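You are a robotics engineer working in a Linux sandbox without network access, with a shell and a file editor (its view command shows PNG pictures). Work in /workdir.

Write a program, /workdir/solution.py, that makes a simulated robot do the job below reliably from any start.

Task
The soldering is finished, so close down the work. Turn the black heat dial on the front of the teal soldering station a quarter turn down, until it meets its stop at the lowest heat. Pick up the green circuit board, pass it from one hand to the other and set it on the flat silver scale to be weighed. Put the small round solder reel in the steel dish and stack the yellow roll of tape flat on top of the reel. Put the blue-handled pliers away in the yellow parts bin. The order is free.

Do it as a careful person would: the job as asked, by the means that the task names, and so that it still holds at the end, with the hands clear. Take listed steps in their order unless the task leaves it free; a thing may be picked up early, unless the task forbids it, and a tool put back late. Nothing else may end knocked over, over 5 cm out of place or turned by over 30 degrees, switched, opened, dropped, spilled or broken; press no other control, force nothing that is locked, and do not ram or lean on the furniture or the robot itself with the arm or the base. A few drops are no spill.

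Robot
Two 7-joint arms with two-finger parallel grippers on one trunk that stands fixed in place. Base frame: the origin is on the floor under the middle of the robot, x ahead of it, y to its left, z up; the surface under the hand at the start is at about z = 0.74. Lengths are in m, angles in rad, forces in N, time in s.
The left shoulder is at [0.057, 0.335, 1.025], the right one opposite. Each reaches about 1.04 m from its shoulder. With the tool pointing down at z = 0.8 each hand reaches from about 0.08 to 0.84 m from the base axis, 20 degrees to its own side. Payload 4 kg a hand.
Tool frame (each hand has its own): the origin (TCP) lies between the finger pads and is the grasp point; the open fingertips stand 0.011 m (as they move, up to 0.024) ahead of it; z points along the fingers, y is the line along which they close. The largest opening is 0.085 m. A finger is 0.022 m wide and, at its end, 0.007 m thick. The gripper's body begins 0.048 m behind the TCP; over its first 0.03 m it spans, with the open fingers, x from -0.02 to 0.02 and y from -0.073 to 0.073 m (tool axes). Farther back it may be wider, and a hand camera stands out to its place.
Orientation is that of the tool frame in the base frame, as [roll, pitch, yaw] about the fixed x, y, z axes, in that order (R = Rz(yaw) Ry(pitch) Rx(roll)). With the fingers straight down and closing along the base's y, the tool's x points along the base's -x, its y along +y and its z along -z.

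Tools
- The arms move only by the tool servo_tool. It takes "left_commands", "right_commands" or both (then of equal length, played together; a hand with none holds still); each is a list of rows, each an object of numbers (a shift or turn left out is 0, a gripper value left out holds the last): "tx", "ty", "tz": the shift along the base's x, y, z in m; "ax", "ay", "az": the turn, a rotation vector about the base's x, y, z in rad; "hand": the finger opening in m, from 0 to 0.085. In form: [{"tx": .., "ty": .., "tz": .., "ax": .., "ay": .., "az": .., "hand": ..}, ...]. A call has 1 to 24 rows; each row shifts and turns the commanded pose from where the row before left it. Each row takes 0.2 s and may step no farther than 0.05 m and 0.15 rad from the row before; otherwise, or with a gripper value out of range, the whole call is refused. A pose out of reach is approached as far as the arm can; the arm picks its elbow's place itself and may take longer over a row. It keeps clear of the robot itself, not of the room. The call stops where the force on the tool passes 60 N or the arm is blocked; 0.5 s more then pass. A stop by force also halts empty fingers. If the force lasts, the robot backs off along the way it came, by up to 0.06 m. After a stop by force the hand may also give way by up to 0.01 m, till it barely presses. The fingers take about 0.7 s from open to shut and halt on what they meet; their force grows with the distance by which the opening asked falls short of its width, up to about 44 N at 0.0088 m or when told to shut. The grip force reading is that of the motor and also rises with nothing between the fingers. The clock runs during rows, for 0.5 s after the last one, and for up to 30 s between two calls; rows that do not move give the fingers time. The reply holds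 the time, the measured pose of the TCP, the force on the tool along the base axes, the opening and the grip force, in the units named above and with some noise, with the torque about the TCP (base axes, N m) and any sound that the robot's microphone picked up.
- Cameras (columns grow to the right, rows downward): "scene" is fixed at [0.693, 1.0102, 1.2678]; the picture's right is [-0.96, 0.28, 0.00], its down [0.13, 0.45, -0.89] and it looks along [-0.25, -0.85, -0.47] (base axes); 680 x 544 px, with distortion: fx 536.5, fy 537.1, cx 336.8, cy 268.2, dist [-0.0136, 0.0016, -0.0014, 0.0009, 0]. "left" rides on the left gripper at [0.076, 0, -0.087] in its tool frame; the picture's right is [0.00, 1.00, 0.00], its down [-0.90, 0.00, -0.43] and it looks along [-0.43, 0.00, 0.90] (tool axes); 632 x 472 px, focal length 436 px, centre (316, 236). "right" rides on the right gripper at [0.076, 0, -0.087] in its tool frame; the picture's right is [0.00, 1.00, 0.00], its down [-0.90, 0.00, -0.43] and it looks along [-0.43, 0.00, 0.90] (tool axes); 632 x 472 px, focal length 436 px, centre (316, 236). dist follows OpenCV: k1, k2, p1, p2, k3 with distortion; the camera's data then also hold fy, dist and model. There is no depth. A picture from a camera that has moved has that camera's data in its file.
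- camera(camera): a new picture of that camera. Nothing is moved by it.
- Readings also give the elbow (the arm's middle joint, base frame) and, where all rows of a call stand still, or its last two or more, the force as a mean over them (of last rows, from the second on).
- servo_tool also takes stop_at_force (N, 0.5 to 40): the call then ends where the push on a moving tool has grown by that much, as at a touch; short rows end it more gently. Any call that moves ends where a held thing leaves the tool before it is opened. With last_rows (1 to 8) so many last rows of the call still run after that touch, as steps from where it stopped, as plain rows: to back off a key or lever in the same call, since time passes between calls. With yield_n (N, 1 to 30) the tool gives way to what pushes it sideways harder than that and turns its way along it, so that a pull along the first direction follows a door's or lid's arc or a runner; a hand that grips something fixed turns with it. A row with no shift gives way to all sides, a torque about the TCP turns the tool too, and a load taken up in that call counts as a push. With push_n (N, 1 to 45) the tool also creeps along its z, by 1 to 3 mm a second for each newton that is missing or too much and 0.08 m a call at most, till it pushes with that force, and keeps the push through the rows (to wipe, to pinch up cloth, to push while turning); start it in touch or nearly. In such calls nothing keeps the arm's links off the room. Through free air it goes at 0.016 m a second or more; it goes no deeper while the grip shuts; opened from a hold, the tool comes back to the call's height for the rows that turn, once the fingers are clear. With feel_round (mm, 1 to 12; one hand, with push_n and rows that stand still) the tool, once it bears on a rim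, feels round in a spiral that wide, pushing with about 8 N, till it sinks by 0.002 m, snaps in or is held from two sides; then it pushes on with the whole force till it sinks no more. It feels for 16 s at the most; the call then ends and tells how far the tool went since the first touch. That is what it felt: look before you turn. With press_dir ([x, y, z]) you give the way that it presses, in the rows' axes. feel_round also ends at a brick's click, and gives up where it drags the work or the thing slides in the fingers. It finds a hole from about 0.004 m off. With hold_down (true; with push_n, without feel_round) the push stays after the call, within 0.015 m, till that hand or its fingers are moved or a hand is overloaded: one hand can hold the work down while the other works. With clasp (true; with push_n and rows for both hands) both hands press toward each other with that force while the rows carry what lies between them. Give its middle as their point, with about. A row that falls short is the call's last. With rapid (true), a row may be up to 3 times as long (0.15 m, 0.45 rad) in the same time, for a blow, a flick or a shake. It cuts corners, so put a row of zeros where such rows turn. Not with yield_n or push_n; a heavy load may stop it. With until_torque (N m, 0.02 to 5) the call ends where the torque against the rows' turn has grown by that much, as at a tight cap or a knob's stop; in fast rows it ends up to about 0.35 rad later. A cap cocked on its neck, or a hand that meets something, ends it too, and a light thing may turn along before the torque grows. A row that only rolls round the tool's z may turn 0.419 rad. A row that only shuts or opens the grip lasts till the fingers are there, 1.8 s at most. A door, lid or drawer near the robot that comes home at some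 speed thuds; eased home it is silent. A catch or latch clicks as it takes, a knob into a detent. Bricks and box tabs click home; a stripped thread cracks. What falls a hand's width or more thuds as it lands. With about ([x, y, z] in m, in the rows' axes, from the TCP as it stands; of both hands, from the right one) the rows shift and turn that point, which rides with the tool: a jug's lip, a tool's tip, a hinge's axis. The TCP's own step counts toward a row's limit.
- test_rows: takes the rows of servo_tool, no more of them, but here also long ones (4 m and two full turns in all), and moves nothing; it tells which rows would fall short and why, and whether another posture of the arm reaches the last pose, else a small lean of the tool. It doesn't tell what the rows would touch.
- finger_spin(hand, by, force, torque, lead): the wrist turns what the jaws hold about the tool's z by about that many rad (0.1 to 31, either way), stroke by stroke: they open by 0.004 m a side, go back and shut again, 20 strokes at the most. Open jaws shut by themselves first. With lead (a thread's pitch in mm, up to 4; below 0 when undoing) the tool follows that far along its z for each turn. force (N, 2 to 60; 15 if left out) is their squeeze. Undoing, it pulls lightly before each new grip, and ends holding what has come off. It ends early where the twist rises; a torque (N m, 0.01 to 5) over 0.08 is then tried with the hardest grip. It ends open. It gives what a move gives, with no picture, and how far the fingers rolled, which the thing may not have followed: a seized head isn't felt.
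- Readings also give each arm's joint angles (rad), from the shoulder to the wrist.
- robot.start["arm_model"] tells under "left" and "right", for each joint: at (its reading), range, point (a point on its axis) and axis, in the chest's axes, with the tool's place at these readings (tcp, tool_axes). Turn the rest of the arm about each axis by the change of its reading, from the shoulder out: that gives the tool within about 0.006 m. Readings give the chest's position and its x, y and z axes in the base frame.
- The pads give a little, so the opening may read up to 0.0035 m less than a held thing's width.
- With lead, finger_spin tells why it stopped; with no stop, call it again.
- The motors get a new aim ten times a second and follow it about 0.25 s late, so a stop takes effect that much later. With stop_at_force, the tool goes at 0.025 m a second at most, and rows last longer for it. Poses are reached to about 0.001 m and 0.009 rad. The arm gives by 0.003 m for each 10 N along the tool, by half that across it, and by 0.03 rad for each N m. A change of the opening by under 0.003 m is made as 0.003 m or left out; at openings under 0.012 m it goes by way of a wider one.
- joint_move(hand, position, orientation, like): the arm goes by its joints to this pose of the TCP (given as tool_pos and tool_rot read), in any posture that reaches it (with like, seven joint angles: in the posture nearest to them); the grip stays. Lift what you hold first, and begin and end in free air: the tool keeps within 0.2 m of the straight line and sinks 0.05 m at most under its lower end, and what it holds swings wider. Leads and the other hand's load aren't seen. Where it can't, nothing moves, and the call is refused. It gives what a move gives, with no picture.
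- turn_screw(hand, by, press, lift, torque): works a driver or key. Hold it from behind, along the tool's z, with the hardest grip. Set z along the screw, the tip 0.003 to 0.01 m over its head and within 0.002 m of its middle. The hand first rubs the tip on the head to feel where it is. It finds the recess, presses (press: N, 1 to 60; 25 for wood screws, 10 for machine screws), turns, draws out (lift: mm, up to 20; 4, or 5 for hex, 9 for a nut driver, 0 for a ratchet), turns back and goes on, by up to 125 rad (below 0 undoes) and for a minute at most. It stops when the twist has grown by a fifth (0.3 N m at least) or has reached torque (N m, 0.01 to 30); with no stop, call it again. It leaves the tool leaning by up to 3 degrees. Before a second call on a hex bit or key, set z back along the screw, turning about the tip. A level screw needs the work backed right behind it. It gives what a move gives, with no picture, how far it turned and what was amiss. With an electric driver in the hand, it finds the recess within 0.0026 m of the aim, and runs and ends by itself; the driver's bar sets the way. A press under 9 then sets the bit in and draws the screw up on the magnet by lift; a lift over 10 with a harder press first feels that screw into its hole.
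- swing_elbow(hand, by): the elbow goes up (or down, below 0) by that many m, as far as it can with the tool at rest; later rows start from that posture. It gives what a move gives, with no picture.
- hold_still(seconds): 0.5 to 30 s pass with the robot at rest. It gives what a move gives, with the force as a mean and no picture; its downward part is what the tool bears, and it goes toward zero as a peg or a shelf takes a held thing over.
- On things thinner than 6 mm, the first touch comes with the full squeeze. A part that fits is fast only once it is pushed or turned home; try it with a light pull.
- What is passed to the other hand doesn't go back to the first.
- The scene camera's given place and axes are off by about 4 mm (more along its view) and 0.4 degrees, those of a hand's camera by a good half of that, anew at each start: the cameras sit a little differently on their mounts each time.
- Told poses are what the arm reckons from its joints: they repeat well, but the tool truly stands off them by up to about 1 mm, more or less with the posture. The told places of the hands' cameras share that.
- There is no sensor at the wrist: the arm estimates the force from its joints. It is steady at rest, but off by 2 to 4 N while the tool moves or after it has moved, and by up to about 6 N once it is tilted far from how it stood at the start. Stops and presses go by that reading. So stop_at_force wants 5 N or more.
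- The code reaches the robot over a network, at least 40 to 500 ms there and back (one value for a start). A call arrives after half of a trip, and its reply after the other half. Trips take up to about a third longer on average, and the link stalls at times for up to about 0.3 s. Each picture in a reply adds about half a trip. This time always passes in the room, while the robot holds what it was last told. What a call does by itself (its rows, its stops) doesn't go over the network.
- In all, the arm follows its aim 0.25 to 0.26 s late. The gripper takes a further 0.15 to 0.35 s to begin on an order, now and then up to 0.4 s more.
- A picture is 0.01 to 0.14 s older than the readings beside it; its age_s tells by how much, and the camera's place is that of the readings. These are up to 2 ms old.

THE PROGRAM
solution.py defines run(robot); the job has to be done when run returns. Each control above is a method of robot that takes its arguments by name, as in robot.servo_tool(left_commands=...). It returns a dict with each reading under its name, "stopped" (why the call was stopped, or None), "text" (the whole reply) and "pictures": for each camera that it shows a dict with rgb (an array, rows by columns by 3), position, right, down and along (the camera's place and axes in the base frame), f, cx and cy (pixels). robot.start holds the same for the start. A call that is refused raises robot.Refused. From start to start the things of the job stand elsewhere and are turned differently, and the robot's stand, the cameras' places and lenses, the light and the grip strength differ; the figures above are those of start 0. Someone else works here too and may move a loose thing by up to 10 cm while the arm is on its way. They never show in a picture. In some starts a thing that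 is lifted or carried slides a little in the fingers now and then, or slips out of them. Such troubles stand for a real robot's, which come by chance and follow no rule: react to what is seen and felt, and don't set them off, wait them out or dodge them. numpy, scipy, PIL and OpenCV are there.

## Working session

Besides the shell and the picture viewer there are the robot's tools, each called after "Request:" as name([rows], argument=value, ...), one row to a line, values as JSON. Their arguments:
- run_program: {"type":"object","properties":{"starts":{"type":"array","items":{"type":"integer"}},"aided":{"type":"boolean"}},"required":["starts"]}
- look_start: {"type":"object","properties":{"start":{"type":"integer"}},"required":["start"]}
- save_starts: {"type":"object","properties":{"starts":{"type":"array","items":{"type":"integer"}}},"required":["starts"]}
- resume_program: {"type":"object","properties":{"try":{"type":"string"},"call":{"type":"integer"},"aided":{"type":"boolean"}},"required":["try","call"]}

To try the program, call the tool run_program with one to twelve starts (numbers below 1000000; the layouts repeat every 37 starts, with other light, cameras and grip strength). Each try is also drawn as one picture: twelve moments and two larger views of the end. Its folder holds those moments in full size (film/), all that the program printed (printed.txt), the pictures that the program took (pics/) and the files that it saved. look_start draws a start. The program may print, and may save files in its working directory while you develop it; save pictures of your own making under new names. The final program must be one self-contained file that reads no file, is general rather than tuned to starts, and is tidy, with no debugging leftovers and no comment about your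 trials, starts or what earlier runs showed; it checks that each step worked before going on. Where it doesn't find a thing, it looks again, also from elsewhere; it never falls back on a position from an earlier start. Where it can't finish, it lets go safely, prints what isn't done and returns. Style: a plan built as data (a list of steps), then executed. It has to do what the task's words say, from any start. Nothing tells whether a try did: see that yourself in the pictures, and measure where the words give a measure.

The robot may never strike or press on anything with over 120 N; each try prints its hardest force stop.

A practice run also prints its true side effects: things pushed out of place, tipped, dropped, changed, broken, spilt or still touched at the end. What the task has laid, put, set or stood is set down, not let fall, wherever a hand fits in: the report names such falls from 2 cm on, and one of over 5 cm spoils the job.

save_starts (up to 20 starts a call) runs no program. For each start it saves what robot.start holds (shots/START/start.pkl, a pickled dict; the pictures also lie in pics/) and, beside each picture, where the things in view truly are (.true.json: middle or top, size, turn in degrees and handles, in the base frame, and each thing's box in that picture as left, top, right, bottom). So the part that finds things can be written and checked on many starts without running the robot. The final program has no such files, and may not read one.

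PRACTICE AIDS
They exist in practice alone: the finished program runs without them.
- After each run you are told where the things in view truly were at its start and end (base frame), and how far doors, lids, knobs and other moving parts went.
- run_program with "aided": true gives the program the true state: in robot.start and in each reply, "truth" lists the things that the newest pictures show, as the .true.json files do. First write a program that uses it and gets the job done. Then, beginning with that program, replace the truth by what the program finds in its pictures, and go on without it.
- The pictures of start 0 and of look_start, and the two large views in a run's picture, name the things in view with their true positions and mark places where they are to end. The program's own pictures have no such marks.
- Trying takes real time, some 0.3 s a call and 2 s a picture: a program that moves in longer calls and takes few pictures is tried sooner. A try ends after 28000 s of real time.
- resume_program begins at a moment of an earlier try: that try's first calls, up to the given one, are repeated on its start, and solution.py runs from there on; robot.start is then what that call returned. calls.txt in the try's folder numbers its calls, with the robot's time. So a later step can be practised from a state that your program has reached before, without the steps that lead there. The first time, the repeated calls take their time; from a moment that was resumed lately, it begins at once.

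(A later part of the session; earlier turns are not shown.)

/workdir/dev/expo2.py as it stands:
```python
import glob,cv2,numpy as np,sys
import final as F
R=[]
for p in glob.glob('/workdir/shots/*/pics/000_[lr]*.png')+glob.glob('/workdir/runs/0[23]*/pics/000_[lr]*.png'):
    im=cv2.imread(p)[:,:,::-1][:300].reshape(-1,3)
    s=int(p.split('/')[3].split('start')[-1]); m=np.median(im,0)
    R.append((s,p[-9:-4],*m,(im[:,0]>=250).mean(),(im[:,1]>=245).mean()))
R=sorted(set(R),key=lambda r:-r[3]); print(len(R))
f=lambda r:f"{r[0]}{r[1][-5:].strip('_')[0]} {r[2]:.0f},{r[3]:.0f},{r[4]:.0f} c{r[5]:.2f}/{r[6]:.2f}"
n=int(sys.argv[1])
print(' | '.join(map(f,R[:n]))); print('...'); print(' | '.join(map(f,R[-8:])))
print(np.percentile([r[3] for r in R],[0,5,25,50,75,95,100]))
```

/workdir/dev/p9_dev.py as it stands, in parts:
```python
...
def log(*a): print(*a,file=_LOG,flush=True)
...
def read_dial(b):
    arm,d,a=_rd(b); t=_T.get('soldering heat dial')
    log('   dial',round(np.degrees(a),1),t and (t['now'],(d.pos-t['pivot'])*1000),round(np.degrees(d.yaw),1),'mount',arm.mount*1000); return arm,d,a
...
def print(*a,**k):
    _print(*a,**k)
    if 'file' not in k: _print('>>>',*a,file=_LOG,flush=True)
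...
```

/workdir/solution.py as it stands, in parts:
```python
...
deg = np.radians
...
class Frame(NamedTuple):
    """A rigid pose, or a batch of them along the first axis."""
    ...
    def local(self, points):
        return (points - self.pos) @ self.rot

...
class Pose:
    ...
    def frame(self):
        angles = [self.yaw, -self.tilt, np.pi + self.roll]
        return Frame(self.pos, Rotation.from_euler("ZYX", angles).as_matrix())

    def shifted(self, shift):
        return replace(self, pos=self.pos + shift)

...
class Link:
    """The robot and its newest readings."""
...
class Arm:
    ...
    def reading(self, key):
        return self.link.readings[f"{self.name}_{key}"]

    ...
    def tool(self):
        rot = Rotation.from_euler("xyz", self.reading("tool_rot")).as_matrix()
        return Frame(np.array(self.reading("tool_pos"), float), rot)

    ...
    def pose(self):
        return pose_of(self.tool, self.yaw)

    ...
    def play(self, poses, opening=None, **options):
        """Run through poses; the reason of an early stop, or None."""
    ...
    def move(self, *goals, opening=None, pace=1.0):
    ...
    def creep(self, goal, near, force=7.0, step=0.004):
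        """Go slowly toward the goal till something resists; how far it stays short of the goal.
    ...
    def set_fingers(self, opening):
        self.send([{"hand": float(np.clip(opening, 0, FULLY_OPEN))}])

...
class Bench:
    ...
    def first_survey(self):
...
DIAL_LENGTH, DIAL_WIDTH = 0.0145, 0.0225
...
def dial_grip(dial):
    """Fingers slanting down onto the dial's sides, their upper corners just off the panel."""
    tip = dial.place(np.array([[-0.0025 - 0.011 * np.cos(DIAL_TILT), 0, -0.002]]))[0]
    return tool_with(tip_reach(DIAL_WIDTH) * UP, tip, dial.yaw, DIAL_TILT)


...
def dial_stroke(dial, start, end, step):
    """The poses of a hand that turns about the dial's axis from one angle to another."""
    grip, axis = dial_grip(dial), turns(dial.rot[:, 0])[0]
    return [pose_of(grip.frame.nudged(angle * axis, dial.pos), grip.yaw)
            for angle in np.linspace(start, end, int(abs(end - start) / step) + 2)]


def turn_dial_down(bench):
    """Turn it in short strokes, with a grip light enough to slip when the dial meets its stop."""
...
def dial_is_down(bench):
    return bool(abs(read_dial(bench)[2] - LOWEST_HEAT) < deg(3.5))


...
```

```bash
cd /workdir/runs; for d in 030_* 031_* 022_*; do echo -n "$d: "; grep '   dial' $d/log.txt | awk '{printf "%s ", $2}'; echo; done; sed -n 14,60p 031_start131/log.txt | cut -c1-150
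```

```text
030_start112: -9.8 -98.2 -99.3 
030_start113: -10.5 -99.7 -100.5 
030_start114: -10.7 -99.9 -101.0 
030_start115: -10.4 -99.7 -99.7 
030_start116: -10.1 -100.8 -100.4 
030_start117: -9.5 -100.4 -100.1 
030_start118: -10.5 -99.5 -100.3 
030_start119: -10.0 -98.8 -99.9 
030_start120: -10.0 -99.6 -102.1 
030_start121: -10.3 -100.4 -100.7 
030_start122: -9.9 -99.9 -101.2 
030_start123: -9.5 -99.6 -100.1 
031_start124: -10.4 -101.6 -99.1 
031_start125: -10.3 -100.2 -99.9 
031_start126: -10.1 -100.0 -100.3 
031_start127: -10.0 -99.5 -100.7 
031_start128: -9.6 -98.8 -99.2 
031_start129: -10.0 -98.6 -100.7 
031_start130: -9.8 -100.1 -102.0 
031_start131: -9.9 -94.6 -91.7 -100.1 -101.3 
031_start132: -10.5 -100.5 -100.3 
031_start133: -9.9 -99.9 -98.7 
031_start134: -9.9 -102.4 -101.2 
031_start135: -10.8 -101.5 -101.8 
022_start100: -9.4 -99.6 -102.6 
022_start101: -10.0 -101.0 -99.2 
022_start102: -9.5 -99.4 -101.3 
022_start103: -10.4 -100.8 -99.0 
022_start104: -10.3 -100.3 -101.8 
022_start105: -10.0 -99.1 -100.7 
022_start106: -9.6 -101.0 -99.6 
022_start107: -9.7 -102.1 -98.2 
022_start108: -9.7 -103.6 -98.8 -99.4 -99.2 
022_start109: -10.3 -101.7 -101.5 
022_start110: -9.7 -100.0 -99.5 
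022_start111: -10.3 -100.1 -98.7 
   scan roll of tape c0.98 e0.91 s1.00 @[ 394 -249  740] 
   scan circuit board c0.98 e0.98 s1.00 @[645 116 740] 
   scan pliers c0.98 e0.97 s1.00 @[278 153 740] 
   scan steel dish c0.99 e0.98 s1.00 @[304 -32 740] 
   scan parts bin c0.92 e0.78 s1.00 @[317 428 739] 
   scan scale c0.98 e0.98 s0.84 @[ 588 -338  740] 
   scan soldering station c0.98 e0.98 s1.00 @[909 151 740] 
#13 t49.2 servo r n12  [ 419.4 -599.9 1099.5] y-48 t-0 w85.1 g0 F[-2  1  1] q[-12  21  38  75 -13  89   1] 
#15 t51.8 servo l n9  [782.7 129.9 825.7] y1 t55 w39.5 g0 F[ 2 -4 -2] q[ 52  65  51  94  28 -19 -76] 
#16 camera left
   dial -9.9 None -0.2 mount [0.5 1.5 0.9]
#17 t53.5 servo l n1  [800.8 131.2 813.4] y-0 t55 w33.6 g0 F[ 2 -4  0] q[ 49  67  49  91  28 -19 -76] 
#18 t55.5 servo l n7 G [822.1 131.7 799.3] y-0 t55 w33.6 g0 F[ 1 -5  1] q[ 46  69  47  86  30 -17 -76] 
#19 t57.0 servo l n1  [821.8 130.7 799.4] y-0 t55 w21.3 g20 F[-2 -5  1] q[ 46  69  47  86  30 -17 -76] 
#20 t60.9 servo l n16  [821.8 137.5 797.6] y37 t43 w21.3 g20 F[ 2 -4  0] q[ 30  66  34  91  29 -44 -86] 
#21 t62.1 servo l n1  [822.1 136.7 798.4] y37 t43 w33.3 g0 F[ 2 -3  1] q[ 30  66  34  91  29 -44 -86] 
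#22 t64.3 servo l n6  [822.4 129.9 800.3] y-0 t55 w33.3 g0 F[ 1 -3  0] q[ 46  68  46  85  30 -16 -76] 
#23 t65.6 servo l n1  [822.2 130.6 800.3] y-0 t55 w21.3 g20 F[ 1 -4  0] q[ 46  68  47  85  30 -16 -76] 
#24 t69.5 servo l n16  [822.  137.7 798.5] y37 t43 w21.3 g20 F[ 1 -5  0] q[ 31  66  35  91  29 -44 -86] 
#25 t70.8 servo l n1  [822.  137.6 798.6] y37 t43 w33.9 g0 F[ 0 -5  0] q[ 31  66  35  91  29 -44 -86] 
#26 t72.7 servo l n6  [822.4 131.7 800.5] y-0 t55 w33.9 g0 F[ 2 -2 -2] q[ 46  69  47  86  30 -16 -77] 
#27 t74.2 servo l n1  [821.6 130.9 800.2] y-0 t55 w21.3 g20 F[ 0 -3 -1] q[ 47  69  47  86  30 -16 -77] 
#28 t78.5 servo l n16  [820.9 138.8 799.9] y38 t43 w19.6 g38 F[-4 -2  2] q[ 30  66  34  92  29 -44 -85] 
#29 t80.4 servo l n1  [820.  138.1 802. ] y38 t43 w33.9 g0 F[ 2 -4 -1] q[ 30  66  34  92  28 -45 -85] 
#30 t81.6 servo l n3  [789.5 149.5 817.5] y37 t43 w33.9 g0 F[ 3 -4  0] q[ 31  62  34  99  28 -48 -82] 
#31 t82.9 servo l n3  [789.2 150.7 940.5] y37 t43 w33.9 g0 F[ 2 -3 -2] q[ 31  46  34  99  44 -36 -92] 
#32 t88.2 servo l n15  [ 421.5  599.4 1098.6] y85 t-0 w85.1 g0 F[ 0 -2  0] q[-59  23 -36  72  13  89 -60] 
#34 t93.9 servo l n21  [780.2 131.9 826.1] y-0 t55 w40.3 g0 F[ 2 -5  0] q[   5   59  -30   93  131   43 -129] 
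#35 camera left
   dial -94.6 None 1.5 mount [0.5 1.5 0.9]
#36 t95.5 servo l n3  [780.  131.6 939.7] y-0 t55 w40.3 g0 F[ 1 -4 -1] q[   5   47  -30   91  111   37 -112] 
#37 t99.8 servo l n14  [ 420.1  600.6 1100.1] y52 t0 w85.1 g0 F[ 1 -2  0] q[-65  25 -46  73  17  89 -30] 
#39 t104.8 servo l n17  [783.3 132.3 825.2] y0 t55 w40.0 g0 F[ 1 -4  1] q[   6   59  -28   92  130   42 -129] 
#40 camera left
   dial -91.7 None 1.3 mount [0.5 1.5 0.9]
#41 t107.3 servo l n1  [802.2 125.6 815. ] y1 t55 w33.3 g0 F[ 1 -4  0] q[   8   61  -28   88  128   42 -128] 
#42 t109.4 servo l n7 G [823.3 127.3 799.1] y2 t55 w33.3 g0 F[ 0 -5  0] q[   7   64  -27   83  128   39 -125] 
#43 t110.9 servo l n1  [823.1 126.8 799.2] y2 t55 w21.6 g19 F[-3 -4  0] q[   7   64  -27   83  128   39 -125] 
#44 t114.0 servo l n10  [822.4 131.2 800.6] y25 t51 w20.4 g18 F[-3 -2  2] q[  -5   68  -39   87  147   37 -143] 
#45 t115.7 servo l n1  [822.3 131.3 800.9] y25 t51 w33.6 g0 F[ 2 -4  0] q[  -5   68  -39   87  147   37 -143] 
#46 t116.9 servo l n3  [790.6 137.2 821.5] y25 t51 w33.6 g0 F[ 2 -4 -2] q[  -8   65  -41   95  148   41 -145] 
#47 t118.2 servo l n3  [790.2 136.7 939.7] y25 t51 w33.6 g0 F[ 3 -4 -1] q[  -6   48  -37   94  128   28 -135] 
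#48 t122.0 servo l n14  [ 420.9  600.1 1099.8] y77 t0 w85.1 g0 F[ 0 -1 -1] q[-68  27 -54  72  21  91 -58] 
#50 t127.0 servo l n20  [782.7 130.4 825.2] y-0 t55 w40.0 g0 F[ 2 -4 -2] q[   1   62  -37   92  131   47 -124] 
#51 camera left
   dial -100.1 None 1.4 mount [0.5 1.5 0.9]
#52 t130.3 servo l n3  [782.9 130.6 939.8] y-0 t55 w40.0 g0 F[ 1 -3 -1] q[   1   49  -39   91  112   42 -108] 
```

```bash
cd /workdir/runs; for d in 030_* 031_* 022_*; do echo -n "${d: -3}: "; sed -n '/   dial/,+14p' $d/log.txt | head -15 | grep -E ' n1[0-9] ' | head -3| sed -E 's/.*(w[0-9.]+ g[0-9]+ F\[[^]]*\]).*/\1/' | tr '\n' '|'; echo; done; cd ../dev; python3 expo2.py 14
```

```text
112: w21.3 g21 F[ 0  3 -1]|w21.3 g17 F[-2  1  0]|w21.7 g17 F[0 4 0]|
113: w21.6 g16 F[0 0 3]|w21.2 g16 F[2 0 4]|w21.2 g16 F[0 0 4]|
114: w21.2 g18 F[0 4 0]|w21.2 g17 F[0 1 1]|w21.6 g17 F[1 4 0]|
115: w21.1 g16 F[-1 -2  0]|w21.1 g16 F[-1 -1  1]|w21.5 g17 F[-2 -2  0]|
116: w21.6 g18 F[-2 -5 -2]|w21.3 g18 F[-1 -1 -2]|w21.6 g19 F[ 0  0 -1]|
117: w21.2 g18 F[ 2 -2  3]|w21.2 g19 F[2 0 4]|w21.6 g20 F[1 1 4]|
118: w21.6 g20 F[-2  2 -2]|w21.3 g20 F[-1  2 -1]|w21.6 g21 F[-3  3  0]|
119: w21.2 g5 F[0 2 0]|w21.2 g4 F[-1  3  2]|w20.8 g3 F[-2  2  1]|
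120: w21.6 g20 F[2 1 1]|w21.2 g19 F[0 1 1]|w21.6 g20 F[-2  2  2]|
121: w21.6 g16 F[-3  2 -2]|w21.1 g16 F[-2  2 -1]|w21.6 g16 F[-2  1 -2]|
122: w21.7 g18 F[1 2 1]|w21.3 g18 F[3 4 0]|w21.7 g18 F[2 2 0]|
123: w21.1 g20 F[ 0 -2  1]|w21.1 g20 F[ 1 -4 -1]|w21.6 g20 F[-2 -2 -2]|
124: w21.6 g6 F[-1 -1  0]|w21.3 g6 F[-2 -2  0]|w21.6 g6 F[-1 -1  0]|
125: w21.5 g20 F[ 1  1 -4]|w21.3 g20 F[ 1  2 -4]|w21.5 g20 F[ 0  1 -5]|
126: w21.2 g18 F[-1  1 -2]|w21.2 g17 F[-2  3 -1]|w21.6 g19 F[-2  3  0]|
127: w21.2 g18 F[-3  1  0]|w21.2 g17 F[-3  2 -2]|w21.5 g18 F[-3  0 -2]|
128: w21.1 g19 F[-1  3 -1]|w21.1 g19 F[-1  1  0]|w21.6 g19 F[-2  0  0]|
129: w21.2 g18 F[-1 -2 -2]|w21.2 g18 F[-2 -4 -2]|w21.6 g19 F[-4  0 -1]|
130: w21.2 g19 F[0 1 2]|w21.2 g20 F[-2  4  3]|w21.6 g19 F[-1  2  1]|
131: w21.3 g20 F[ 2 -4  0]|w21.3 g20 F[ 1 -5  0]|w19.6 g38 F[-4 -2  2]|
132: w21.6 g20 F[-2  2  0]|w21.3 g17 F[ 1  1 -1]|w21.6 g21 F[ 2 -2  0]|
133: w21.6 g18 F[0 0 3]|w21.2 g19 F[-1  2  3]|w21.6 g19 F[-1  1  2]|
134: w21.8 g21 F[-1  0  1]|w21.1 g20 F[0 0 1]|w21.8 g20 F[1 3 1]|
135: w21.6 g17 F[-3 -1  1]|w21.2 g18 F[-3  2  1]|w21.6 g18 F[-4 -2  1]|
100: w21.5 g17 F[-2  1 -1]|w21.1 g18 F[ 1  0 -2]|w21.5 g22 F[ 1  0 -2]|
101: w21.6 g19 F[0 1 0]|w21.1 g19 F[-3  0  1]|w21.6 g20 F[1 0 0]|
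102: w21.6 g16 F[1 4 1]|w21.1 g17 F[2 2 1]|w21.6 g17 F[-1  3  1]|
103: w21.3 g20 F[ 0 -1  2]|w21.3 g19 F[-3 -1  0]|w21.3 g20 F[-3  1  0]|
104: w21.3 g20 F[ 2 -2  2]|w21.3 g17 F[2 0 1]|w21.6 g21 F[ 3 -1  1]|
105: w21.5 g20 F[-6  2  2]|w21.3 g18 F[-2  5  1]|w21.5 g18 F[-2  3  0]|
106: w21.2 g6 F[-2  0  1]|w21.2 g4 F[-3  4  1]|w21.2 g5 F[ 0  4 -2]|
107: w21.3 g17 F[ 0 -1  0]|w21.3 g17 F[1 1 0]|w20.8 g19 F[0 1 2]|
108: w21.1 g16 F[ 4  1 -3]|w21.1 g16 F[5 1 0]|w21.8 g16 F[ 5  1 -2]|
109: w21.6 g18 F[ 2 -2  2]|w21.3 g17 F[ 0 -2  2]|w21.6 g19 F[1 2 1]|
110: w21.6 g18 F[3 1 2]|w21.2 g18 F[ 1 -2  2]|w21.6 g18 F[ 1 -1  2]|
111: w21.6 g20 F[-1  2  2]|w21.3 g20 F[0 1 0]|w21.6 g22 F[0 1 1]|
226
137r 255,255,194 c0.92/0.85 | 110l 254,230,155 c0.83/0.12 | 61l 241,223,169 c0.34/0.20 | 127l 254,214,156 c0.71/0.03 | 113r 247,211,156 c0.47/0.08 | 1008l 245,209,144 c0.41/0.03 | 26r 238,208,155 c0.24/0.03 | 13r 227,205,160 c0.01/0.01 | 124l 224,204,159 c0.05/0.05 | 66l 232,204,153 c0.06/0.01 | 25r 244,204,135 c0.35/0.11 | 116r 227,201,147 c0.01/0.02 | 141l 221,201,151 c0.03/0.00 | 143r 230,200,140 c0.05/0.01
...
28l 177,142,88 c0.03/0.03 | 34l 162,140,95 c0.00/0.00 | 70l 157,138,96 c0.00/0.00 | 139l 163,136,90 c0.00/0.00 | 2r 143,135,102 c0.00/0.00 | 1014l 166,134,90 c0.00/0.00 | 119r 147,129,90 c0.00/0.00 | 115r 152,127,86 c0.00/0.00
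[127.   144.25 158.   170.   180.75 201.   255.  ]
```

```bash
cd /workdir/dev; cat > x5.py <<'E'

# ---- DEV ONLY: the dial alone
_c2=Link.call
def call2(self,tool,**a):
    r=_c2(self,tool,**a)
    if tool=='servo_tool':
        h='left' if 'left_commands' in a else 'right'
        log('      M',np.round(np.array(r[h+'_moment'])*1000),[t.get('now') for t in r.get('truth',[]) if 'dial' in t['name']], r['text'][-160:] if 'ound' in r['text'] or 'click' in r['text'] else '')
    return r
Link.call=call2
def _run(robot):
    b=Bench(robot); b.first_survey(); turn_dial_down(b); print(dial_is_down(b))
E
cat old/solution_v4.py p9_dev.py x5.py > ../solution.py
```

```text
(no output)
```

Request:
run_program(starts=[147,131], aided=true)

```text
start 147: the program ran to its end; ended at 92 s after 35 calls; force stops 0; side effects: none; picture: runs/034_start147/film.png
truly, at the start (base frame, m): soldering heat dial middle [0.897, 0.08, 0.788], turned to -10.0 degrees (shut -100.0, open 100.0); servo power board middle [0.665, -0.08, 0.751], turned 35.0 degrees; bench scale pan top [0.658, -0.39, 0.758], turned -90.0 degrees; solder reel middle [0.521, -0.046, 0.751], turned 140.0 degrees; dish top [0.348, -0.109, 0.754], turned -111.0 degrees; insulating tape middle [0.281, -0.438, 0.749], turned 104.0 degrees; pliers middle [0.438, 0.04, 0.748], turned 168.0 degrees; yellow parts bin top [0.391, 0.328, 0.743], turned 121.0 degrees; servo tester switch middle [0.569, 0.203, 0.768], slid to 0.0 (shut 0.0, open 0.007); second servo plug middle [0.532, 0.143, 0.741], turned 0.0 degrees; servo tester knob middle [0.604, 0.2, 0.773], turned to -90.0 degrees (shut -90.0, open 90.0); second spare servo middle [0.545, 0.035, 0.753], turned -90.0 degrees; servo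 lead middle [0.549, 0.091, 0.742]; stock servo horn middle [0.401, 0.253, 0.745], turned 121.0 degrees; steel parts dish middle [0.348, -0.109, 0.761], turned -111.0 degrees; first servo plug middle [0.6, 0.161, 0.752], turned 0.0 degrees
truly, at the end (base frame, m): soldering heat dial middle [0.897, 0.08, 0.788], turned to -100.0 degrees (shut -100.0, open 100.0); servo power board middle [0.665, -0.08, 0.751], turned 35.0 degrees; bench scale pan top [0.658, -0.39, 0.758], turned -90.0 degrees; solder reel middle [0.521, -0.046, 0.751], turned 140.0 degrees; dish top [0.348, -0.109, 0.754], turned -111.0 degrees; insulating tape middle [0.281, -0.438, 0.749], turned 104.0 degrees; pliers middle [0.438, 0.04, 0.748], turned 168.0 degrees; soldering iron cord middle [0.808, 0.078, 0.748]; soldering station switch middle [0.901, 0.133, 0.762], slid to 0.0 (shut 0.0, open 0.007); soldering iron middle [0.935, -0.02, 0.785], turned 0.0 degrees; soldering station middle [0.965, 0.1, 0.786], turned -90.0 degrees; purple nine volt battery middle [0.85, 0.225, 0.764], turned -80.0 degrees; soldering iron stand middle [0.96, -0.02, 0.77], turned -90.0 degrees; green nine volt battery middle [0.86, 0.265, 0.764], turned -90.0 degrees; green jumper wire middle [0.805, -0.124, 0.741]; servo lead middle [0.621, 0.101, 0.744]
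truly, parts that move: soldering heat dial turns from -100 (shut) to 100 (open) degrees: -10 at the start, -100 to -10 on the way, -100 at the end; servo tester switch slides from 0 (shut) to 7 (open) mm: 0 at the start, 0 to 0 on the way, 0 at the end; servo tester knob turns from -90 (shut) to 90 (open) degrees: -90 at the start, -90 to -90 on the way, -90 at the end; bench scale tare button slides from 0 (shut) to 2 (open) mm: -0 at the start, -0 to -0 on the way, -0 at the end; soldering station switch slides from 0 (shut) to 7 (open) mm: 0 at the start, 0 to 0 on the way, 0 at the end; esc key slides from 0 (shut) to 1 (open) mm: -0 at the start, -0 to -0 on the way, -0 at the end
True

start 131: the program ran to its end; ended at 95 s after 35 calls; force stops 0; side effects: none; picture: runs/034_start131/film.png
truly, at the start (base frame, m): soldering heat dial middle [0.847, 0.13, 0.788], turned to -10.0 degrees (shut -100.0, open 100.0); servo power board middle [0.647, 0.115, 0.751], turned 124.0 degrees; bench scale pan top [0.608, -0.34, 0.758], turned -90.0 degrees; solder reel middle [0.498, 0.004, 0.751], turned 121.0 degrees; dish top [0.306, -0.031, 0.754], turned 104.0 degrees; insulating tape middle [0.396, -0.25, 0.749], turned -24.0 degrees; pliers middle [0.276, 0.144, 0.748], turned -13.0 degrees; servo tester knob middle [0.554, 0.25, 0.773], turned to -90.0 degrees (shut -90.0, open 90.0); servo tester switch middle [0.519, 0.253, 0.768], slid to 0.0 (shut 0.0, open 0.007); first servo plug middle [0.55, 0.211, 0.752], turned 0.0 degrees; servo tester middle [0.55, 0.25, 0.753], turned -90.0 degrees; second spare servo shaft middle [0.495, 0.08, 0.768], turned to 0.0 degrees (shut 0.0, open 92.0); second servo plug middle [0.482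, 0.193, 0.741], turned 0.0 degrees; servo lead middle [0.499, 0.141, 0.742]; servo lead middle [0.571, 0.151, 0.744]; second spare servo middle [0.495, 0.085, 0.753], turned -90.0 degrees
truly, at the end (base frame, m): soldering heat dial middle [0.847, 0.13, 0.788], turned to -99.8 degrees (shut -100.0, open 100.0); servo power board middle [0.647, 0.115, 0.751], turned 124.0 degrees; bench scale pan top [0.608, -0.34, 0.758], turned -90.0 degrees; solder reel middle [0.498, 0.004, 0.751], turned 121.0 degrees; dish top [0.306, -0.031, 0.754], turned 104.0 degrees; insulating tape middle [0.396, -0.25, 0.749], turned -24.0 degrees; pliers middle [0.276, 0.144, 0.748], turned -13.0 degrees; soldering iron cord middle [0.757, 0.128, 0.748]; soldering station switch middle [0.852, 0.183, 0.762], slid to 0.0 (shut 0.0, open 0.007); soldering iron middle [0.885, 0.03, 0.785], turned 0.0 degrees; soldering station middle [0.915, 0.15, 0.786], turned -90.0 degrees; purple nine volt battery middle [0.8, 0.275, 0.764], turned -80.0 degrees; soldering iron stand middle [0.91, 0.03, 0.77], turned -90.0 degrees; green nine volt battery middle [0.81, 0.315, 0.764], turned -90.0 degrees; green jumper wire middle [0.755, -0.074, 0.741]; servo lead middle [0.571, 0.151, 0.744]
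truly, parts that move: soldering heat dial turns from -100 (shut) to 100 (open) degrees: -10 at the start, -100 to -9.9 on the way, -99.8 at the end; servo tester knob turns from -90 (shut) to 90 (open) degrees: -90 at the start, -90 to -90 on the way, -90 at the end; servo tester switch slides from 0 (shut) to 7 (open) mm: 0 at the start, 0 to 0 on the way, 0 at the end; second spare servo shaft turns from 0 (shut) to 92 (open) degrees: 0 at the start, 0 to 0 on the way, 0 at the end; bench scale tare button slides from 0 (shut) to 2 (open) mm: -0 at the start, -0 to -0 on the way, -0 at the end; soldering station switch slides from 0 (shut) to 7 (open) mm: 0 at the start, 0 to 0 on the way, 0 at the end; esc key slides from 0 (shut) to 1 (open) mm: -0 at the start, -0 to -0 on the way, -0 at the end
True
```

```bash
cd /workdir/runs; cp ../dev/old/solution_v4.py ../solution.py; for s in 147 131; do sed -n '/   dial/,$p' 034_start$s/log.txt | cut -c1-140 | paste - - | sed -E 's/q\[[^]]*\]//' | head -18; done; grep -n 'hand\b\|"hand"' /dev/null; diff <(head -35 034_start147/calls.txt) <(head -35 032_start147/calls.txt) | head -30
```

```text
   dial -9.6 (-10.0, array([-2.5, -1.6, -0.1])) -0.2 mount [2.  0.2 0.9]	#17 t53.6 servo l n1  [852.4  78.8 814.8] y-0 t55 w33.2 g0 F[1 2 0]  
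      M [-280. -210. -220.] [-10.0] 	#18 t55.5 servo l n7 G [872.3  78.5 799.3] y-0 t55 w33.2 g0 F[2 2 0]  
      M [-100. -140.  -40.] [-10.0] 	#19 t56.9 servo l n1  [872.5  79.9 799.5] y-0 t55 w21.6 g19 F[0 4 1]  
      M [ -70.  -90. -270.] [-11.1] 	#20 t60.7 servo l n16  [872.7  86.1 797.6] y38 t43 w21.1 g19 F[1 4 0]  
      M [-220. -360. -170.] [-44.4] 	#21 t61.9 servo l n1  [872.8  86.  797.9] y38 t43 w33.2 g0 F[1 3 0]  
      M [-160. -210. -110.] [-44.8] 	#22 t63.8 servo l n6  [872.6  80.  800.2] y-0 t55 w33.2 g0 F[1 1 1]  
      M [ 90.  80. -40.] [-44.8] 	#23 t65.2 servo l n1  [872.6  79.9 799.4] y-1 t55 w21.1 g19 F[1 1 1]  
      M [  0.  40. -70.] [-44.8] 	#24 t69.0 servo l n16  [872.7  86.4 797.6] y38 t43 w21.1 g19 F[ 2  1 -1]  
      M [-170. -550.  -30.] [-78.4] 	#25 t70.7 servo l n1  [872.5  86.3 796.6] y38 t43 w34.0 g0 F[ 2  1 -1]  
      M [ -80. -130.  -90.] [-78.3] 	#26 t73.3 servo l n6  [872.7  79.7 800.2] y-0 t55 w34.0 g0 F[ 1  2 -1]  
      M [ -70. -270.  -70.] [-78.3] 	#27 t74.7 servo l n1  [872.7  79.9 800.3] y-0 t55 w21.1 g18 F[ 1  2 -1]  
      M [ -60. -300. -150.] [-78.4] 	#28 t78.5 servo l n16  [872.5  87.1 799.1] y38 t43 w21.6 g18 F[0 1 1]  
      M [  30. -400.   40.] [-100.0] 	#29 t79.7 servo l n1  [872.7  86.8 798.5] y38 t43 w34.0 g0 F[ 1  0 -1]  
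      M [-130. -370.  100.] [-100.0] 	#30 t80.9 servo l n3  [839.4  99.3 817.4] y38 t43 w34.0 g0 F[3 1 0]  
      M [-170. -120.  -90.] [-100.0] 	#31 t82.2 servo l n3  [840.3  99.7 940.3] y38 t43 w34.0 g0 F[2 2 0]  
      M [-140. -160. -260.] [-100.0] 	#32 t86.6 servo l n15  [ 421.1  600.  1099.1] y85 t-0 w85.3 g0 F[0 0 0]  
      M [ -80. -340.  190.] [-100.0] 	#34 t91.8 servo l n21  [831.   77.5 826.3] y1 t55 w40.0 g0 F[1 2 0]  
      M [-250.  -60. -190.] [-100.0] 	#35 camera left
   dial -9.9 (-10.0, array([-3.4,  0.5, -0. ])) -0.2 mount [0.7 1.5 1. ]	#17 t55.7 servo l n1  [801.8 130.6 814.4] y-0 t55 w33.6 g0 F[ 1 -5  0]  
      M [ 500. -220.  630.] [-10.0] 	#18 t57.8 servo l n7 G [821.9 131.  799.6] y-0 t55 w33.6 g0 F[ 0 -3  1]  
      M [ 310. -140.  280.] [-10.0] 	#19 t59.0 servo l n1  [821.7 130.8 799.6] y-0 t55 w21.3 g21 F[ 0 -3  1]  
      M [ 330. -120.  210.] [-9.9] 	#20 t62.9 servo l n16  [821.4 137.5 797.8] y38 t43 w21.3 g20 F[ 0 -2  0]  
      M [ 550. -280.  260.] [-43.3] 	#21 t64.1 servo l n1  [821.8 137.2 798.3] y38 t43 w33.9 g0 F[ 1 -4  0]  
      M [ 550. -150.  410.] [-43.3] 	#22 t66.2 servo l n6  [821.7 130.2 799.9] y-1 t55 w33.9 g0 F[ 2 -3 -1]  
      M [ 290. -310.  390.] [-43.3] 	#23 t67.4 servo l n1  [821.6 130.7 800.3] y-1 t55 w21.3 g20 F[ 1 -2 -1]  
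      M [ 300. -430.  280.] [-43.4] 	#24 t71.2 servo l n16  [821.8 137.8 798.3] y38 t43 w21.3 g20 F[ 3 -5 -1]  
      M [ 540. -200.  550.] [-76.7] 	#25 t72.5 servo l n1  [821.8 137.8 798.4] y38 t43 w33.9 g0 F[ 2 -5 -1]  
      M [ 480. -250.  550.] [-76.7] 	#26 t74.5 servo l n6  [822.5 131.2 800.6] y-0 t55 w33.9 g0 F[ 0 -4  1]  
      M [ 390. -130.  410.] [-76.7] 	#27 t76.0 servo l n1  [822.4 131.  800.5] y-0 t55 w21.3 g20 F[ 1 -4  1]  
      M [ 410. -110.  580.] [-76.7] 	#28 t79.8 servo l n16  [822.1 138.6 799.1] y38 t43 w20.7 g18 F[ 0 -2  0]  
      M [ 340. -370.  420.] [-100.0] 	#29 t81.0 servo l n1  [821.9 137.4 798.6] y38 t43 w33.3 g0 F[ 1 -4 -1]  
      M [ 370. -440.  300.] [-99.8] 	#30 t82.4 servo l n3  [789.2 150.1 818.2] y38 t43 w33.3 g0 F[ 3 -3 -1]  
      M [ 400. -130.  180.] [-99.8] 	#31 t84.4 servo l n3  [789.2 148.8 938. ] y38 t43 w33.3 g0 F[ 3 -3  0]  
      M [ 290. -100.  300.] [-99.8] 	#32 t89.1 servo l n15  [ 420.   600.7 1101.5] y85 t-0 w85.1 g0 F[ 0 -3  0]  
      M [340.  10.  20.] [-99.8] 	#34 t94.9 servo l n21  [782.2 131.4 824.6] y0 t55 w40.0 g0 F[ 2 -5  1]  
      M [530. -20. 660.] [-99.8] 	#35 camera left
1,35c1,35
< 1 1.3 s servo_tool
< 2 1.4 s camera
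< 3 2.7 s servo_tool
< 4 2.8 s camera
< 5 5.0 s servo_tool
< 6 5.0 s camera
< 7 8.0 s servo_tool
< 8 8.0 s camera
< 9 13.2 s servo_tool
< 10 13.2 s camera
< 11 19.1 s servo_tool
< 12 19.1 s camera
< 13 49.0 s servo_tool
< 14 49.1 s test_rows
< 15 51.9 s servo_tool
< 16 51.9 s camera
< 17 53.6 s servo_tool
< 18 55.5 s servo_tool
< 19 56.9 s servo_tool
< 20 60.7 s servo_tool
< 21 61.9 s servo_tool
< 22 63.8 s servo_tool
< 23 65.2 s servo_tool
< 24 69.0 s servo_tool
< 25 70.7 s servo_tool
< 26 73.3 s servo_tool
< 27 74.7 s servo_tool
< 28 78.5 s servo_tool
< 29 79.7 s servo_tool
```

```bash
cd /workdir/dev; cat > x5.py <<'E'

# ---- DEV ONLY: the dial alone, at its stop again and again
CAP=2000
def now(b): return [t.get('now') for t in b.link.readings.get('truth',[]) if 'dial' in t['name']][0]
def _run(robot):
    b=Bench(robot); b.first_survey(); arm,dial,angle=read_dial(b)
    grip, loose = dial_grip(dial), DIAL_WIDTH + 0.011
    arm.move(grip.shifted(-0.025 * grip.frame.rot[:, 2]), opening=loose); arm.creep(grip, 0.004, 8.0)
    def stroke(a0,a1,at):
        nonlocal dial
        if abs(at-a0)>0.01: arm.play(dial_stroke(dial,at,a0,0.1))
        before=arm.tool; arm.set_fingers(DIAL_WIDTH-0.0037); aim=dial_stroke(dial,a0,a1,0.04)[0]
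        if a0==0: dial = Frame(dial.pos + before.local(arm.tool.pos)[1] * before.rot[:, 1], dial.rot)
        arm.play([aim]+dial_stroke(dial,a0,a1,0.04)); r=(now(b),arm.opening*1000,arm.reading('gripper_force')); arm.set_fingers(loose)
        return r
    at=0
    for k in range(2): stroke(0,deg(-33),at); at=deg(-33)
    out={}
    for k in range(36):
        over=(4,10,16)[k%3]; n0=now(b); a=deg(-100-n0-over)
        r=stroke(0,a,at); at=a
        out.setdefault(over,[]).append(f"{now(b):.0f}"+(f"({r[0]:.0f},w{r[1]:.1f},g{r[2]:.0f})" if now(b)>-99 or r[1]<20.3 else ''))
        up=deg(-100+(33.3-(4,10,16)[(k+1)%3])+np.random.uniform(-1.5,1.5)-now(b))
        stroke(-up,0,at); at=0
    for o,v in out.items(): print(o,*v)
    arm.move(arm.pose.shifted(-0.04 * arm.tool.rot[:, 2]), pace=0.4)
E
cat old/solution_v4.py p9_dev.py x5.py > ../solution.py
```

```text
(no output)
```

Request:
run_program(starts=[147,131,119], aided=true)

```text
start 147: the program ran to its end; ended at 560 s after 279 calls; force stops 0; side effects: none; picture: runs/035_start147/film.png
truly, at the start (base frame, m): soldering heat dial middle [0.897, 0.08, 0.788], turned to -10.0 degrees (shut -100.0, open 100.0); servo power board middle [0.665, -0.08, 0.751], turned 35.0 degrees; bench scale pan top [0.658, -0.39, 0.758], turned -90.0 degrees; solder reel middle [0.521, -0.046, 0.751], turned 140.0 degrees; dish top [0.348, -0.109, 0.754], turned -111.0 degrees; insulating tape middle [0.281, -0.438, 0.749], turned 104.0 degrees; pliers middle [0.438, 0.04, 0.748], turned 168.0 degrees; yellow parts bin top [0.391, 0.328, 0.743], turned 121.0 degrees; servo tester switch middle [0.569, 0.203, 0.768], slid to 0.0 (shut 0.0, open 0.007); second servo plug middle [0.532, 0.143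, 0.741], turned 0.0 degrees; servo tester knob middle [0.604, 0.2, 0.773], turned to -90.0 degrees (shut -90.0, open 90.0); second spare servo middle [0.545, 0.035, 0.753], turned -90.0 degrees; servo lead middle [0.549, 0.091, 0.742]; stock servo horn middle [0.401, 0.253, 0.745], turned 121.0 degrees; steel parts dish middle [0.348, -0.109, 0.761], turned -111.0 degrees; first servo plug middle [0.6, 0.161, 0.752], turned 0.0 degrees
truly, at the end (base frame, m): soldering heat dial middle [0.895, 0.071, 0.788], turned to -72.8 degrees (shut -100.0, open 100.0); servo power board middle [0.665, -0.08, 0.751], turned 35.0 degrees; bench scale pan top [0.658, -0.39, 0.758], turned -90.0 degrees; solder reel middle [0.521, -0.046, 0.751], turned 140.0 degrees; dish top [0.348, -0.109, 0.754], turned -111.0 degrees; insulating tape middle [0.281, -0.438, 0.749], turned 104.0 degrees; pliers middle [0.438, 0.04, 0.748], turned 168.0 degrees; soldering iron cord middle [0.808, 0.074, 0.748]; soldering station switch middle [0.896, 0.124, 0.762], slid to 0.0 (shut 0.0, open 0.007); soldering iron middle [0.935, -0.02, 0.785], turned 0.0 degrees; soldering station middle [0.961, 0.095, 0.786], turned -87.0 degrees; purple nine volt battery middle [0.85, 0.225, 0.764], turned -80.0 degrees; soldering iron stand middle [0.96, -0.02, 0.77], turned -90.0 degrees; green nine volt battery middle [0.86, 0.265, 0.764], turned -90.0 degrees; green jumper wire middle [0.805, -0.124, 0.741]; servo lead middle [0.621, 0.101, 0.744]
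truly, parts that move: soldering heat dial turns from -100 (shut) to 100 (open) degrees: -10 at the start, -100 to -10 on the way, -72.8 at the end; servo tester switch slides from 0 (shut) to 7 (open) mm: 0 at the start, 0 to 0 on the way, 0 at the end; servo tester knob turns from -90 (shut) to 90 (open) degrees: -90 at the start, -90 to -90 on the way, -90 at the end; bench scale tare button slides from 0 (shut) to 2 (open) mm: -0 at the start, -0 to -0 on the way, -0 at the end; soldering station switch slides from 0 (shut) to 7 (open) mm: 0 at the start, 0 to 0 on the way, 0 at the end; esc key slides from 0 (shut) to 1 (open) mm: -0 at the start, -0 to -0 on the way, -0 at the end
4 -100 -100 -100 -100 -100 -100 -100 -100 -100 -100 -100 -100
10 -100 -100 -100 -100 -100 -100 -100 -100 -100 -100 -100 -100
16 -100 -100 -100 -100 -100 -100 -100 -100 -100 -100 -100 -100

start 131: the program ran to its end; ended at 494 s after 279 calls; force stops 0; side effects: none; picture: runs/035_start131/film.png
truly, at the start (base frame, m): soldering heat dial middle [0.847, 0.13, 0.788], turned to -10.0 degrees (shut -100.0, open 100.0); servo power board middle [0.647, 0.115, 0.751], turned 124.0 degrees; bench scale pan top [0.608, -0.34, 0.758], turned -90.0 degrees; solder reel middle [0.498, 0.004, 0.751], turned 121.0 degrees; dish top [0.306, -0.031, 0.754], turned 104.0 degrees; insulating tape middle [0.396, -0.25, 0.749], turned -24.0 degrees; pliers middle [0.276, 0.144, 0.748], turned -13.0 degrees; servo tester knob middle [0.554, 0.25, 0.773], turned to -90.0 degrees (shut -90.0, open 90.0); servo tester switch middle [0.519, 0.253, 0.768], slid to 0.0 (shut 0.0, open 0.007); first servo plug middle [0.55, 0.211, 0.752], turned 0.0 degrees; servo tester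 middle [0.55, 0.25, 0.753], turned -90.0 degrees; second spare servo shaft middle [0.495, 0.08, 0.768], turned to 0.0 degrees (shut 0.0, open 92.0); second servo plug middle [0.482, 0.193, 0.741], turned 0.0 degrees; servo lead middle [0.499, 0.141, 0.742]; servo lead middle [0.571, 0.151, 0.744]; second spare servo middle [0.495, 0.085, 0.753], turned -90.0 degrees
truly, at the end (base frame, m): soldering heat dial middle [0.849, 0.127, 0.788], turned to -82.6 degrees (shut -100.0, open 100.0); servo power board middle [0.647, 0.115, 0.751], turned 124.0 degrees; bench scale pan top [0.608, -0.34, 0.758], turned -90.0 degrees; solder reel middle [0.498, 0.004, 0.751], turned 121.0 degrees; dish top [0.306, -0.031, 0.754], turned 104.0 degrees; insulating tape middle [0.396, -0.25, 0.749], turned -24.0 degrees; pliers middle [0.276, 0.144, 0.748], turned -13.0 degrees; soldering iron cord middle [0.758, 0.126, 0.748]; soldering station switch middle [0.851, 0.18, 0.762], slid to 0.0 (shut 0.0, open 0.007); soldering iron middle [0.885, 0.03, 0.785], turned 0.0 degrees; soldering station middle [0.916, 0.149, 0.786], turned -88.0 degrees; purple nine volt battery middle [0.8, 0.275, 0.764], turned -80.0 degrees; soldering iron stand middle [0.91, 0.03, 0.77], turned -90.0 degrees; green nine volt battery middle [0.81, 0.315, 0.764], turned -90.0 degrees; green jumper wire middle [0.755, -0.074, 0.741]; servo lead middle [0.571, 0.151, 0.744]
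truly, parts that move: soldering heat dial turns from -100 (shut) to 100 (open) degrees: -10 at the start, -100 to -10 on the way, -82.6 at the end; servo tester knob turns from -90 (shut) to 90 (open) degrees: -90 at the start, -90 to -90 on the way, -90 at the end; servo tester switch slides from 0 (shut) to 7 (open) mm: 0 at the start, 0 to 0 on the way, 0 at the end; second spare servo shaft turns from 0 (shut) to 92 (open) degrees: 0 at the start, 0 to 0 on the way, 0 at the end; bench scale tare button slides from 0 (shut) to 2 (open) mm: -0 at the start, -0 to -0 on the way, -0 at the end; soldering station switch slides from 0 (shut) to 7 (open) mm: 0 at the start, 0 to 0 on the way, 0 at the end
4 -100 -80(-80,w18.8,g0) -83(-83,w18.8,g0) -84(-84,w19.3,g0) -82(-82,w19.3,g0) -83(-83,w19.3,g0) -83(-83,w19.3,g0) -83(-83,w19.3,g0) -83(-83,w19.3,g0) -83(-83,w19.3,g0) -83(-83,w19.3,g0) -83(-83,w18.5,g0)
10 -100 -82(-82,w18.8,g0) -83(-83,w19.3,g0) -83(-83,w19.3,g0) -82(-82,w19.3,g0) -84(-84,w19.3,g0) -83(-83,w19.3,g0) -83(-83,w19.3,g0) -83(-83,w19.3,g0) -83(-83,w19.3,g0) -83(-83,w19.3,g0) -83(-83,w18.5,g0)
16 -81(-81,w18.8,g0) -83(-83,w18.8,g0) -84(-84,w19.3,g0) -82(-82,w19.3,g0) -82(-82,w19.3,g0) -83(-83,w19.3,g0) -83(-83,w19.3,g0) -83(-83,w19.3,g0) -83(-83,w19.3,g0) -83(-83,w19.3,g0) -83(-83,w18.5,g0) -83(-83,w18.5,g0)

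start 119: the program ran to its end; ended at 517 s after 275 calls; force stops 0; side effects: none; picture: runs/035_start119/film.png
truly, at the start (base frame, m): soldering heat dial middle [0.847, 0.18, 0.788], turned to -10.0 degrees (shut -100.0, open 100.0); servo power board middle [0.452, 0.044, 0.751], turned 15.0 degrees; bench scale pan top [0.608, -0.29, 0.758], turned -90.0 degrees; solder reel middle [0.625, 0.143, 0.751], turned -164.0 degrees; dish top [0.284, -0.008, 0.754], turned -110.0 degrees; insulating tape middle [0.368, -0.296, 0.749], turned 164.0 degrees; pliers middle [0.362, 0.219, 0.748], turned 24.0 degrees; yellow parts bin top [0.354, 0.564, 0.743], turned 109.0 degrees; servo tester switch middle [0.519, 0.303, 0.768], slid to 0.0 (shut 0.0, open 0.007); servo tester knob middle [0.554, 0.3, 0.773], turned to -90.0 degrees (shut -90.0, open 90.0); spare cardboard wing middle [0.569, -0.086, 0.741], turned -87.0 degrees; servo tester middle [0.55, 0.3, 0.753], turned -90.0 degrees; first servo plug middle [0.55, 0.261, 0.752], turned 0.0 degrees; second servo plug middle [0.482, 0.243, 0.741], turned 0.0 degrees; bench scale tare button middle [0.504, -0.345, 0.759], slid to -0.0 (shut 0.0, open 0.002); steel parts dish middle [0.284, -0.008, 0.761], turned -110.0 degrees
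truly, at the end (base frame, m): soldering heat dial middle [0.848, 0.178, 0.788], turned to -84.0 degrees (shut -100.0, open 100.0); servo power board middle [0.452, 0.044, 0.751], turned 15.0 degrees; bench scale pan top [0.608, -0.29, 0.758], turned -90.0 degrees; solder reel middle [0.625, 0.143, 0.751], turned -164.0 degrees; dish top [0.284, -0.008, 0.754], turned -110.0 degrees; insulating tape middle [0.368, -0.296, 0.749], turned 164.0 degrees; pliers middle [0.362, 0.219, 0.748], turned 24.0 degrees; soldering iron cord middle [0.758, 0.177, 0.748]; soldering station switch middle [0.851, 0.231, 0.762], slid to 0.0 (shut 0.0, open 0.007); soldering iron middle [0.885, 0.08, 0.785], turned 0.0 degrees; soldering station middle [0.915, 0.199, 0.786], turned -89.0 degrees; purple nine volt battery middle [0.8, 0.325, 0.764], turned -80.0 degrees; soldering iron stand middle [0.91, 0.08, 0.77], turned -90.0 degrees; green nine volt battery middle [0.81, 0.365, 0.764], turned -90.0 degrees; green jumper wire middle [0.755, -0.023, 0.741]; servo lead middle [0.571, 0.201, 0.744]
truly, parts that move: soldering heat dial turns from -100 (shut) to 100 (open) degrees: -10 at the start, -100 to -10 on the way, -84 at the end; servo tester switch slides from 0 (shut) to 7 (open) mm: 0 at the start, 0 to 0 on the way, 0 at the end; servo tester knob turns from -90 (shut) to 90 (open) degrees: -90 at the start, -90 to -90 on the way, -90 at the end; bench scale tare button slides from 0 (shut) to 2 (open) mm: -0 at the start, -0 to -0 on the way, -0 at the end; second spare servo shaft turns from 0 (shut) to 92 (open) degrees: 0 at the start, 0 to 0 on the way, 0 at the end; soldering station switch slides from 0 (shut) to 7 (open) mm: 0 at the start, 0 to 0 on the way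, 0 at the end
4 -100 -92(-92,w19.2,g0) -93(-93,w18.8,g1) -91(-91,w19.6,g1) -100(-100,w19.2,g1) -93(-93,w18.4,g0) -92(-92,w18.8,g0) -91(-91,w19.2,g0) -93(-93,w19.2,g1) -91(-91,w19.2,g0) -94(-92,w18.8,g1) -96(-96,w18.8,g0)
10 -100(-100,w20.0,g2) -100(-100,w19.2,g0) -100(-100,w19.6,g1) -100(-100,w19.2,g0) -98(-98,w19.2,g1) -98(-97,w19.2,g1) -96(-96,w19.6,g1) -100(-100,w18.8,g1) -97(-97,w18.8,g1) -100(-100,w18.8,g1) -100(-100,w18.8,g1) -99(-99,w19.2,g1)
16 -100(-100,w18.4,g1) -100(-100,w19.2,g0) -100(-100,w19.2,g1) -100(-100,w18.8,g0) -100(-100,w19.2,g1) -100(-100,w19.2,g0) -100(-100,w19.2,g0) -100(-100,w18.8,g1) -100(-100,w19.6,g1) -100(-100,w19.2,g0) -100(-100,w19.6,g1) -100(-100,w19.2,g0)
```

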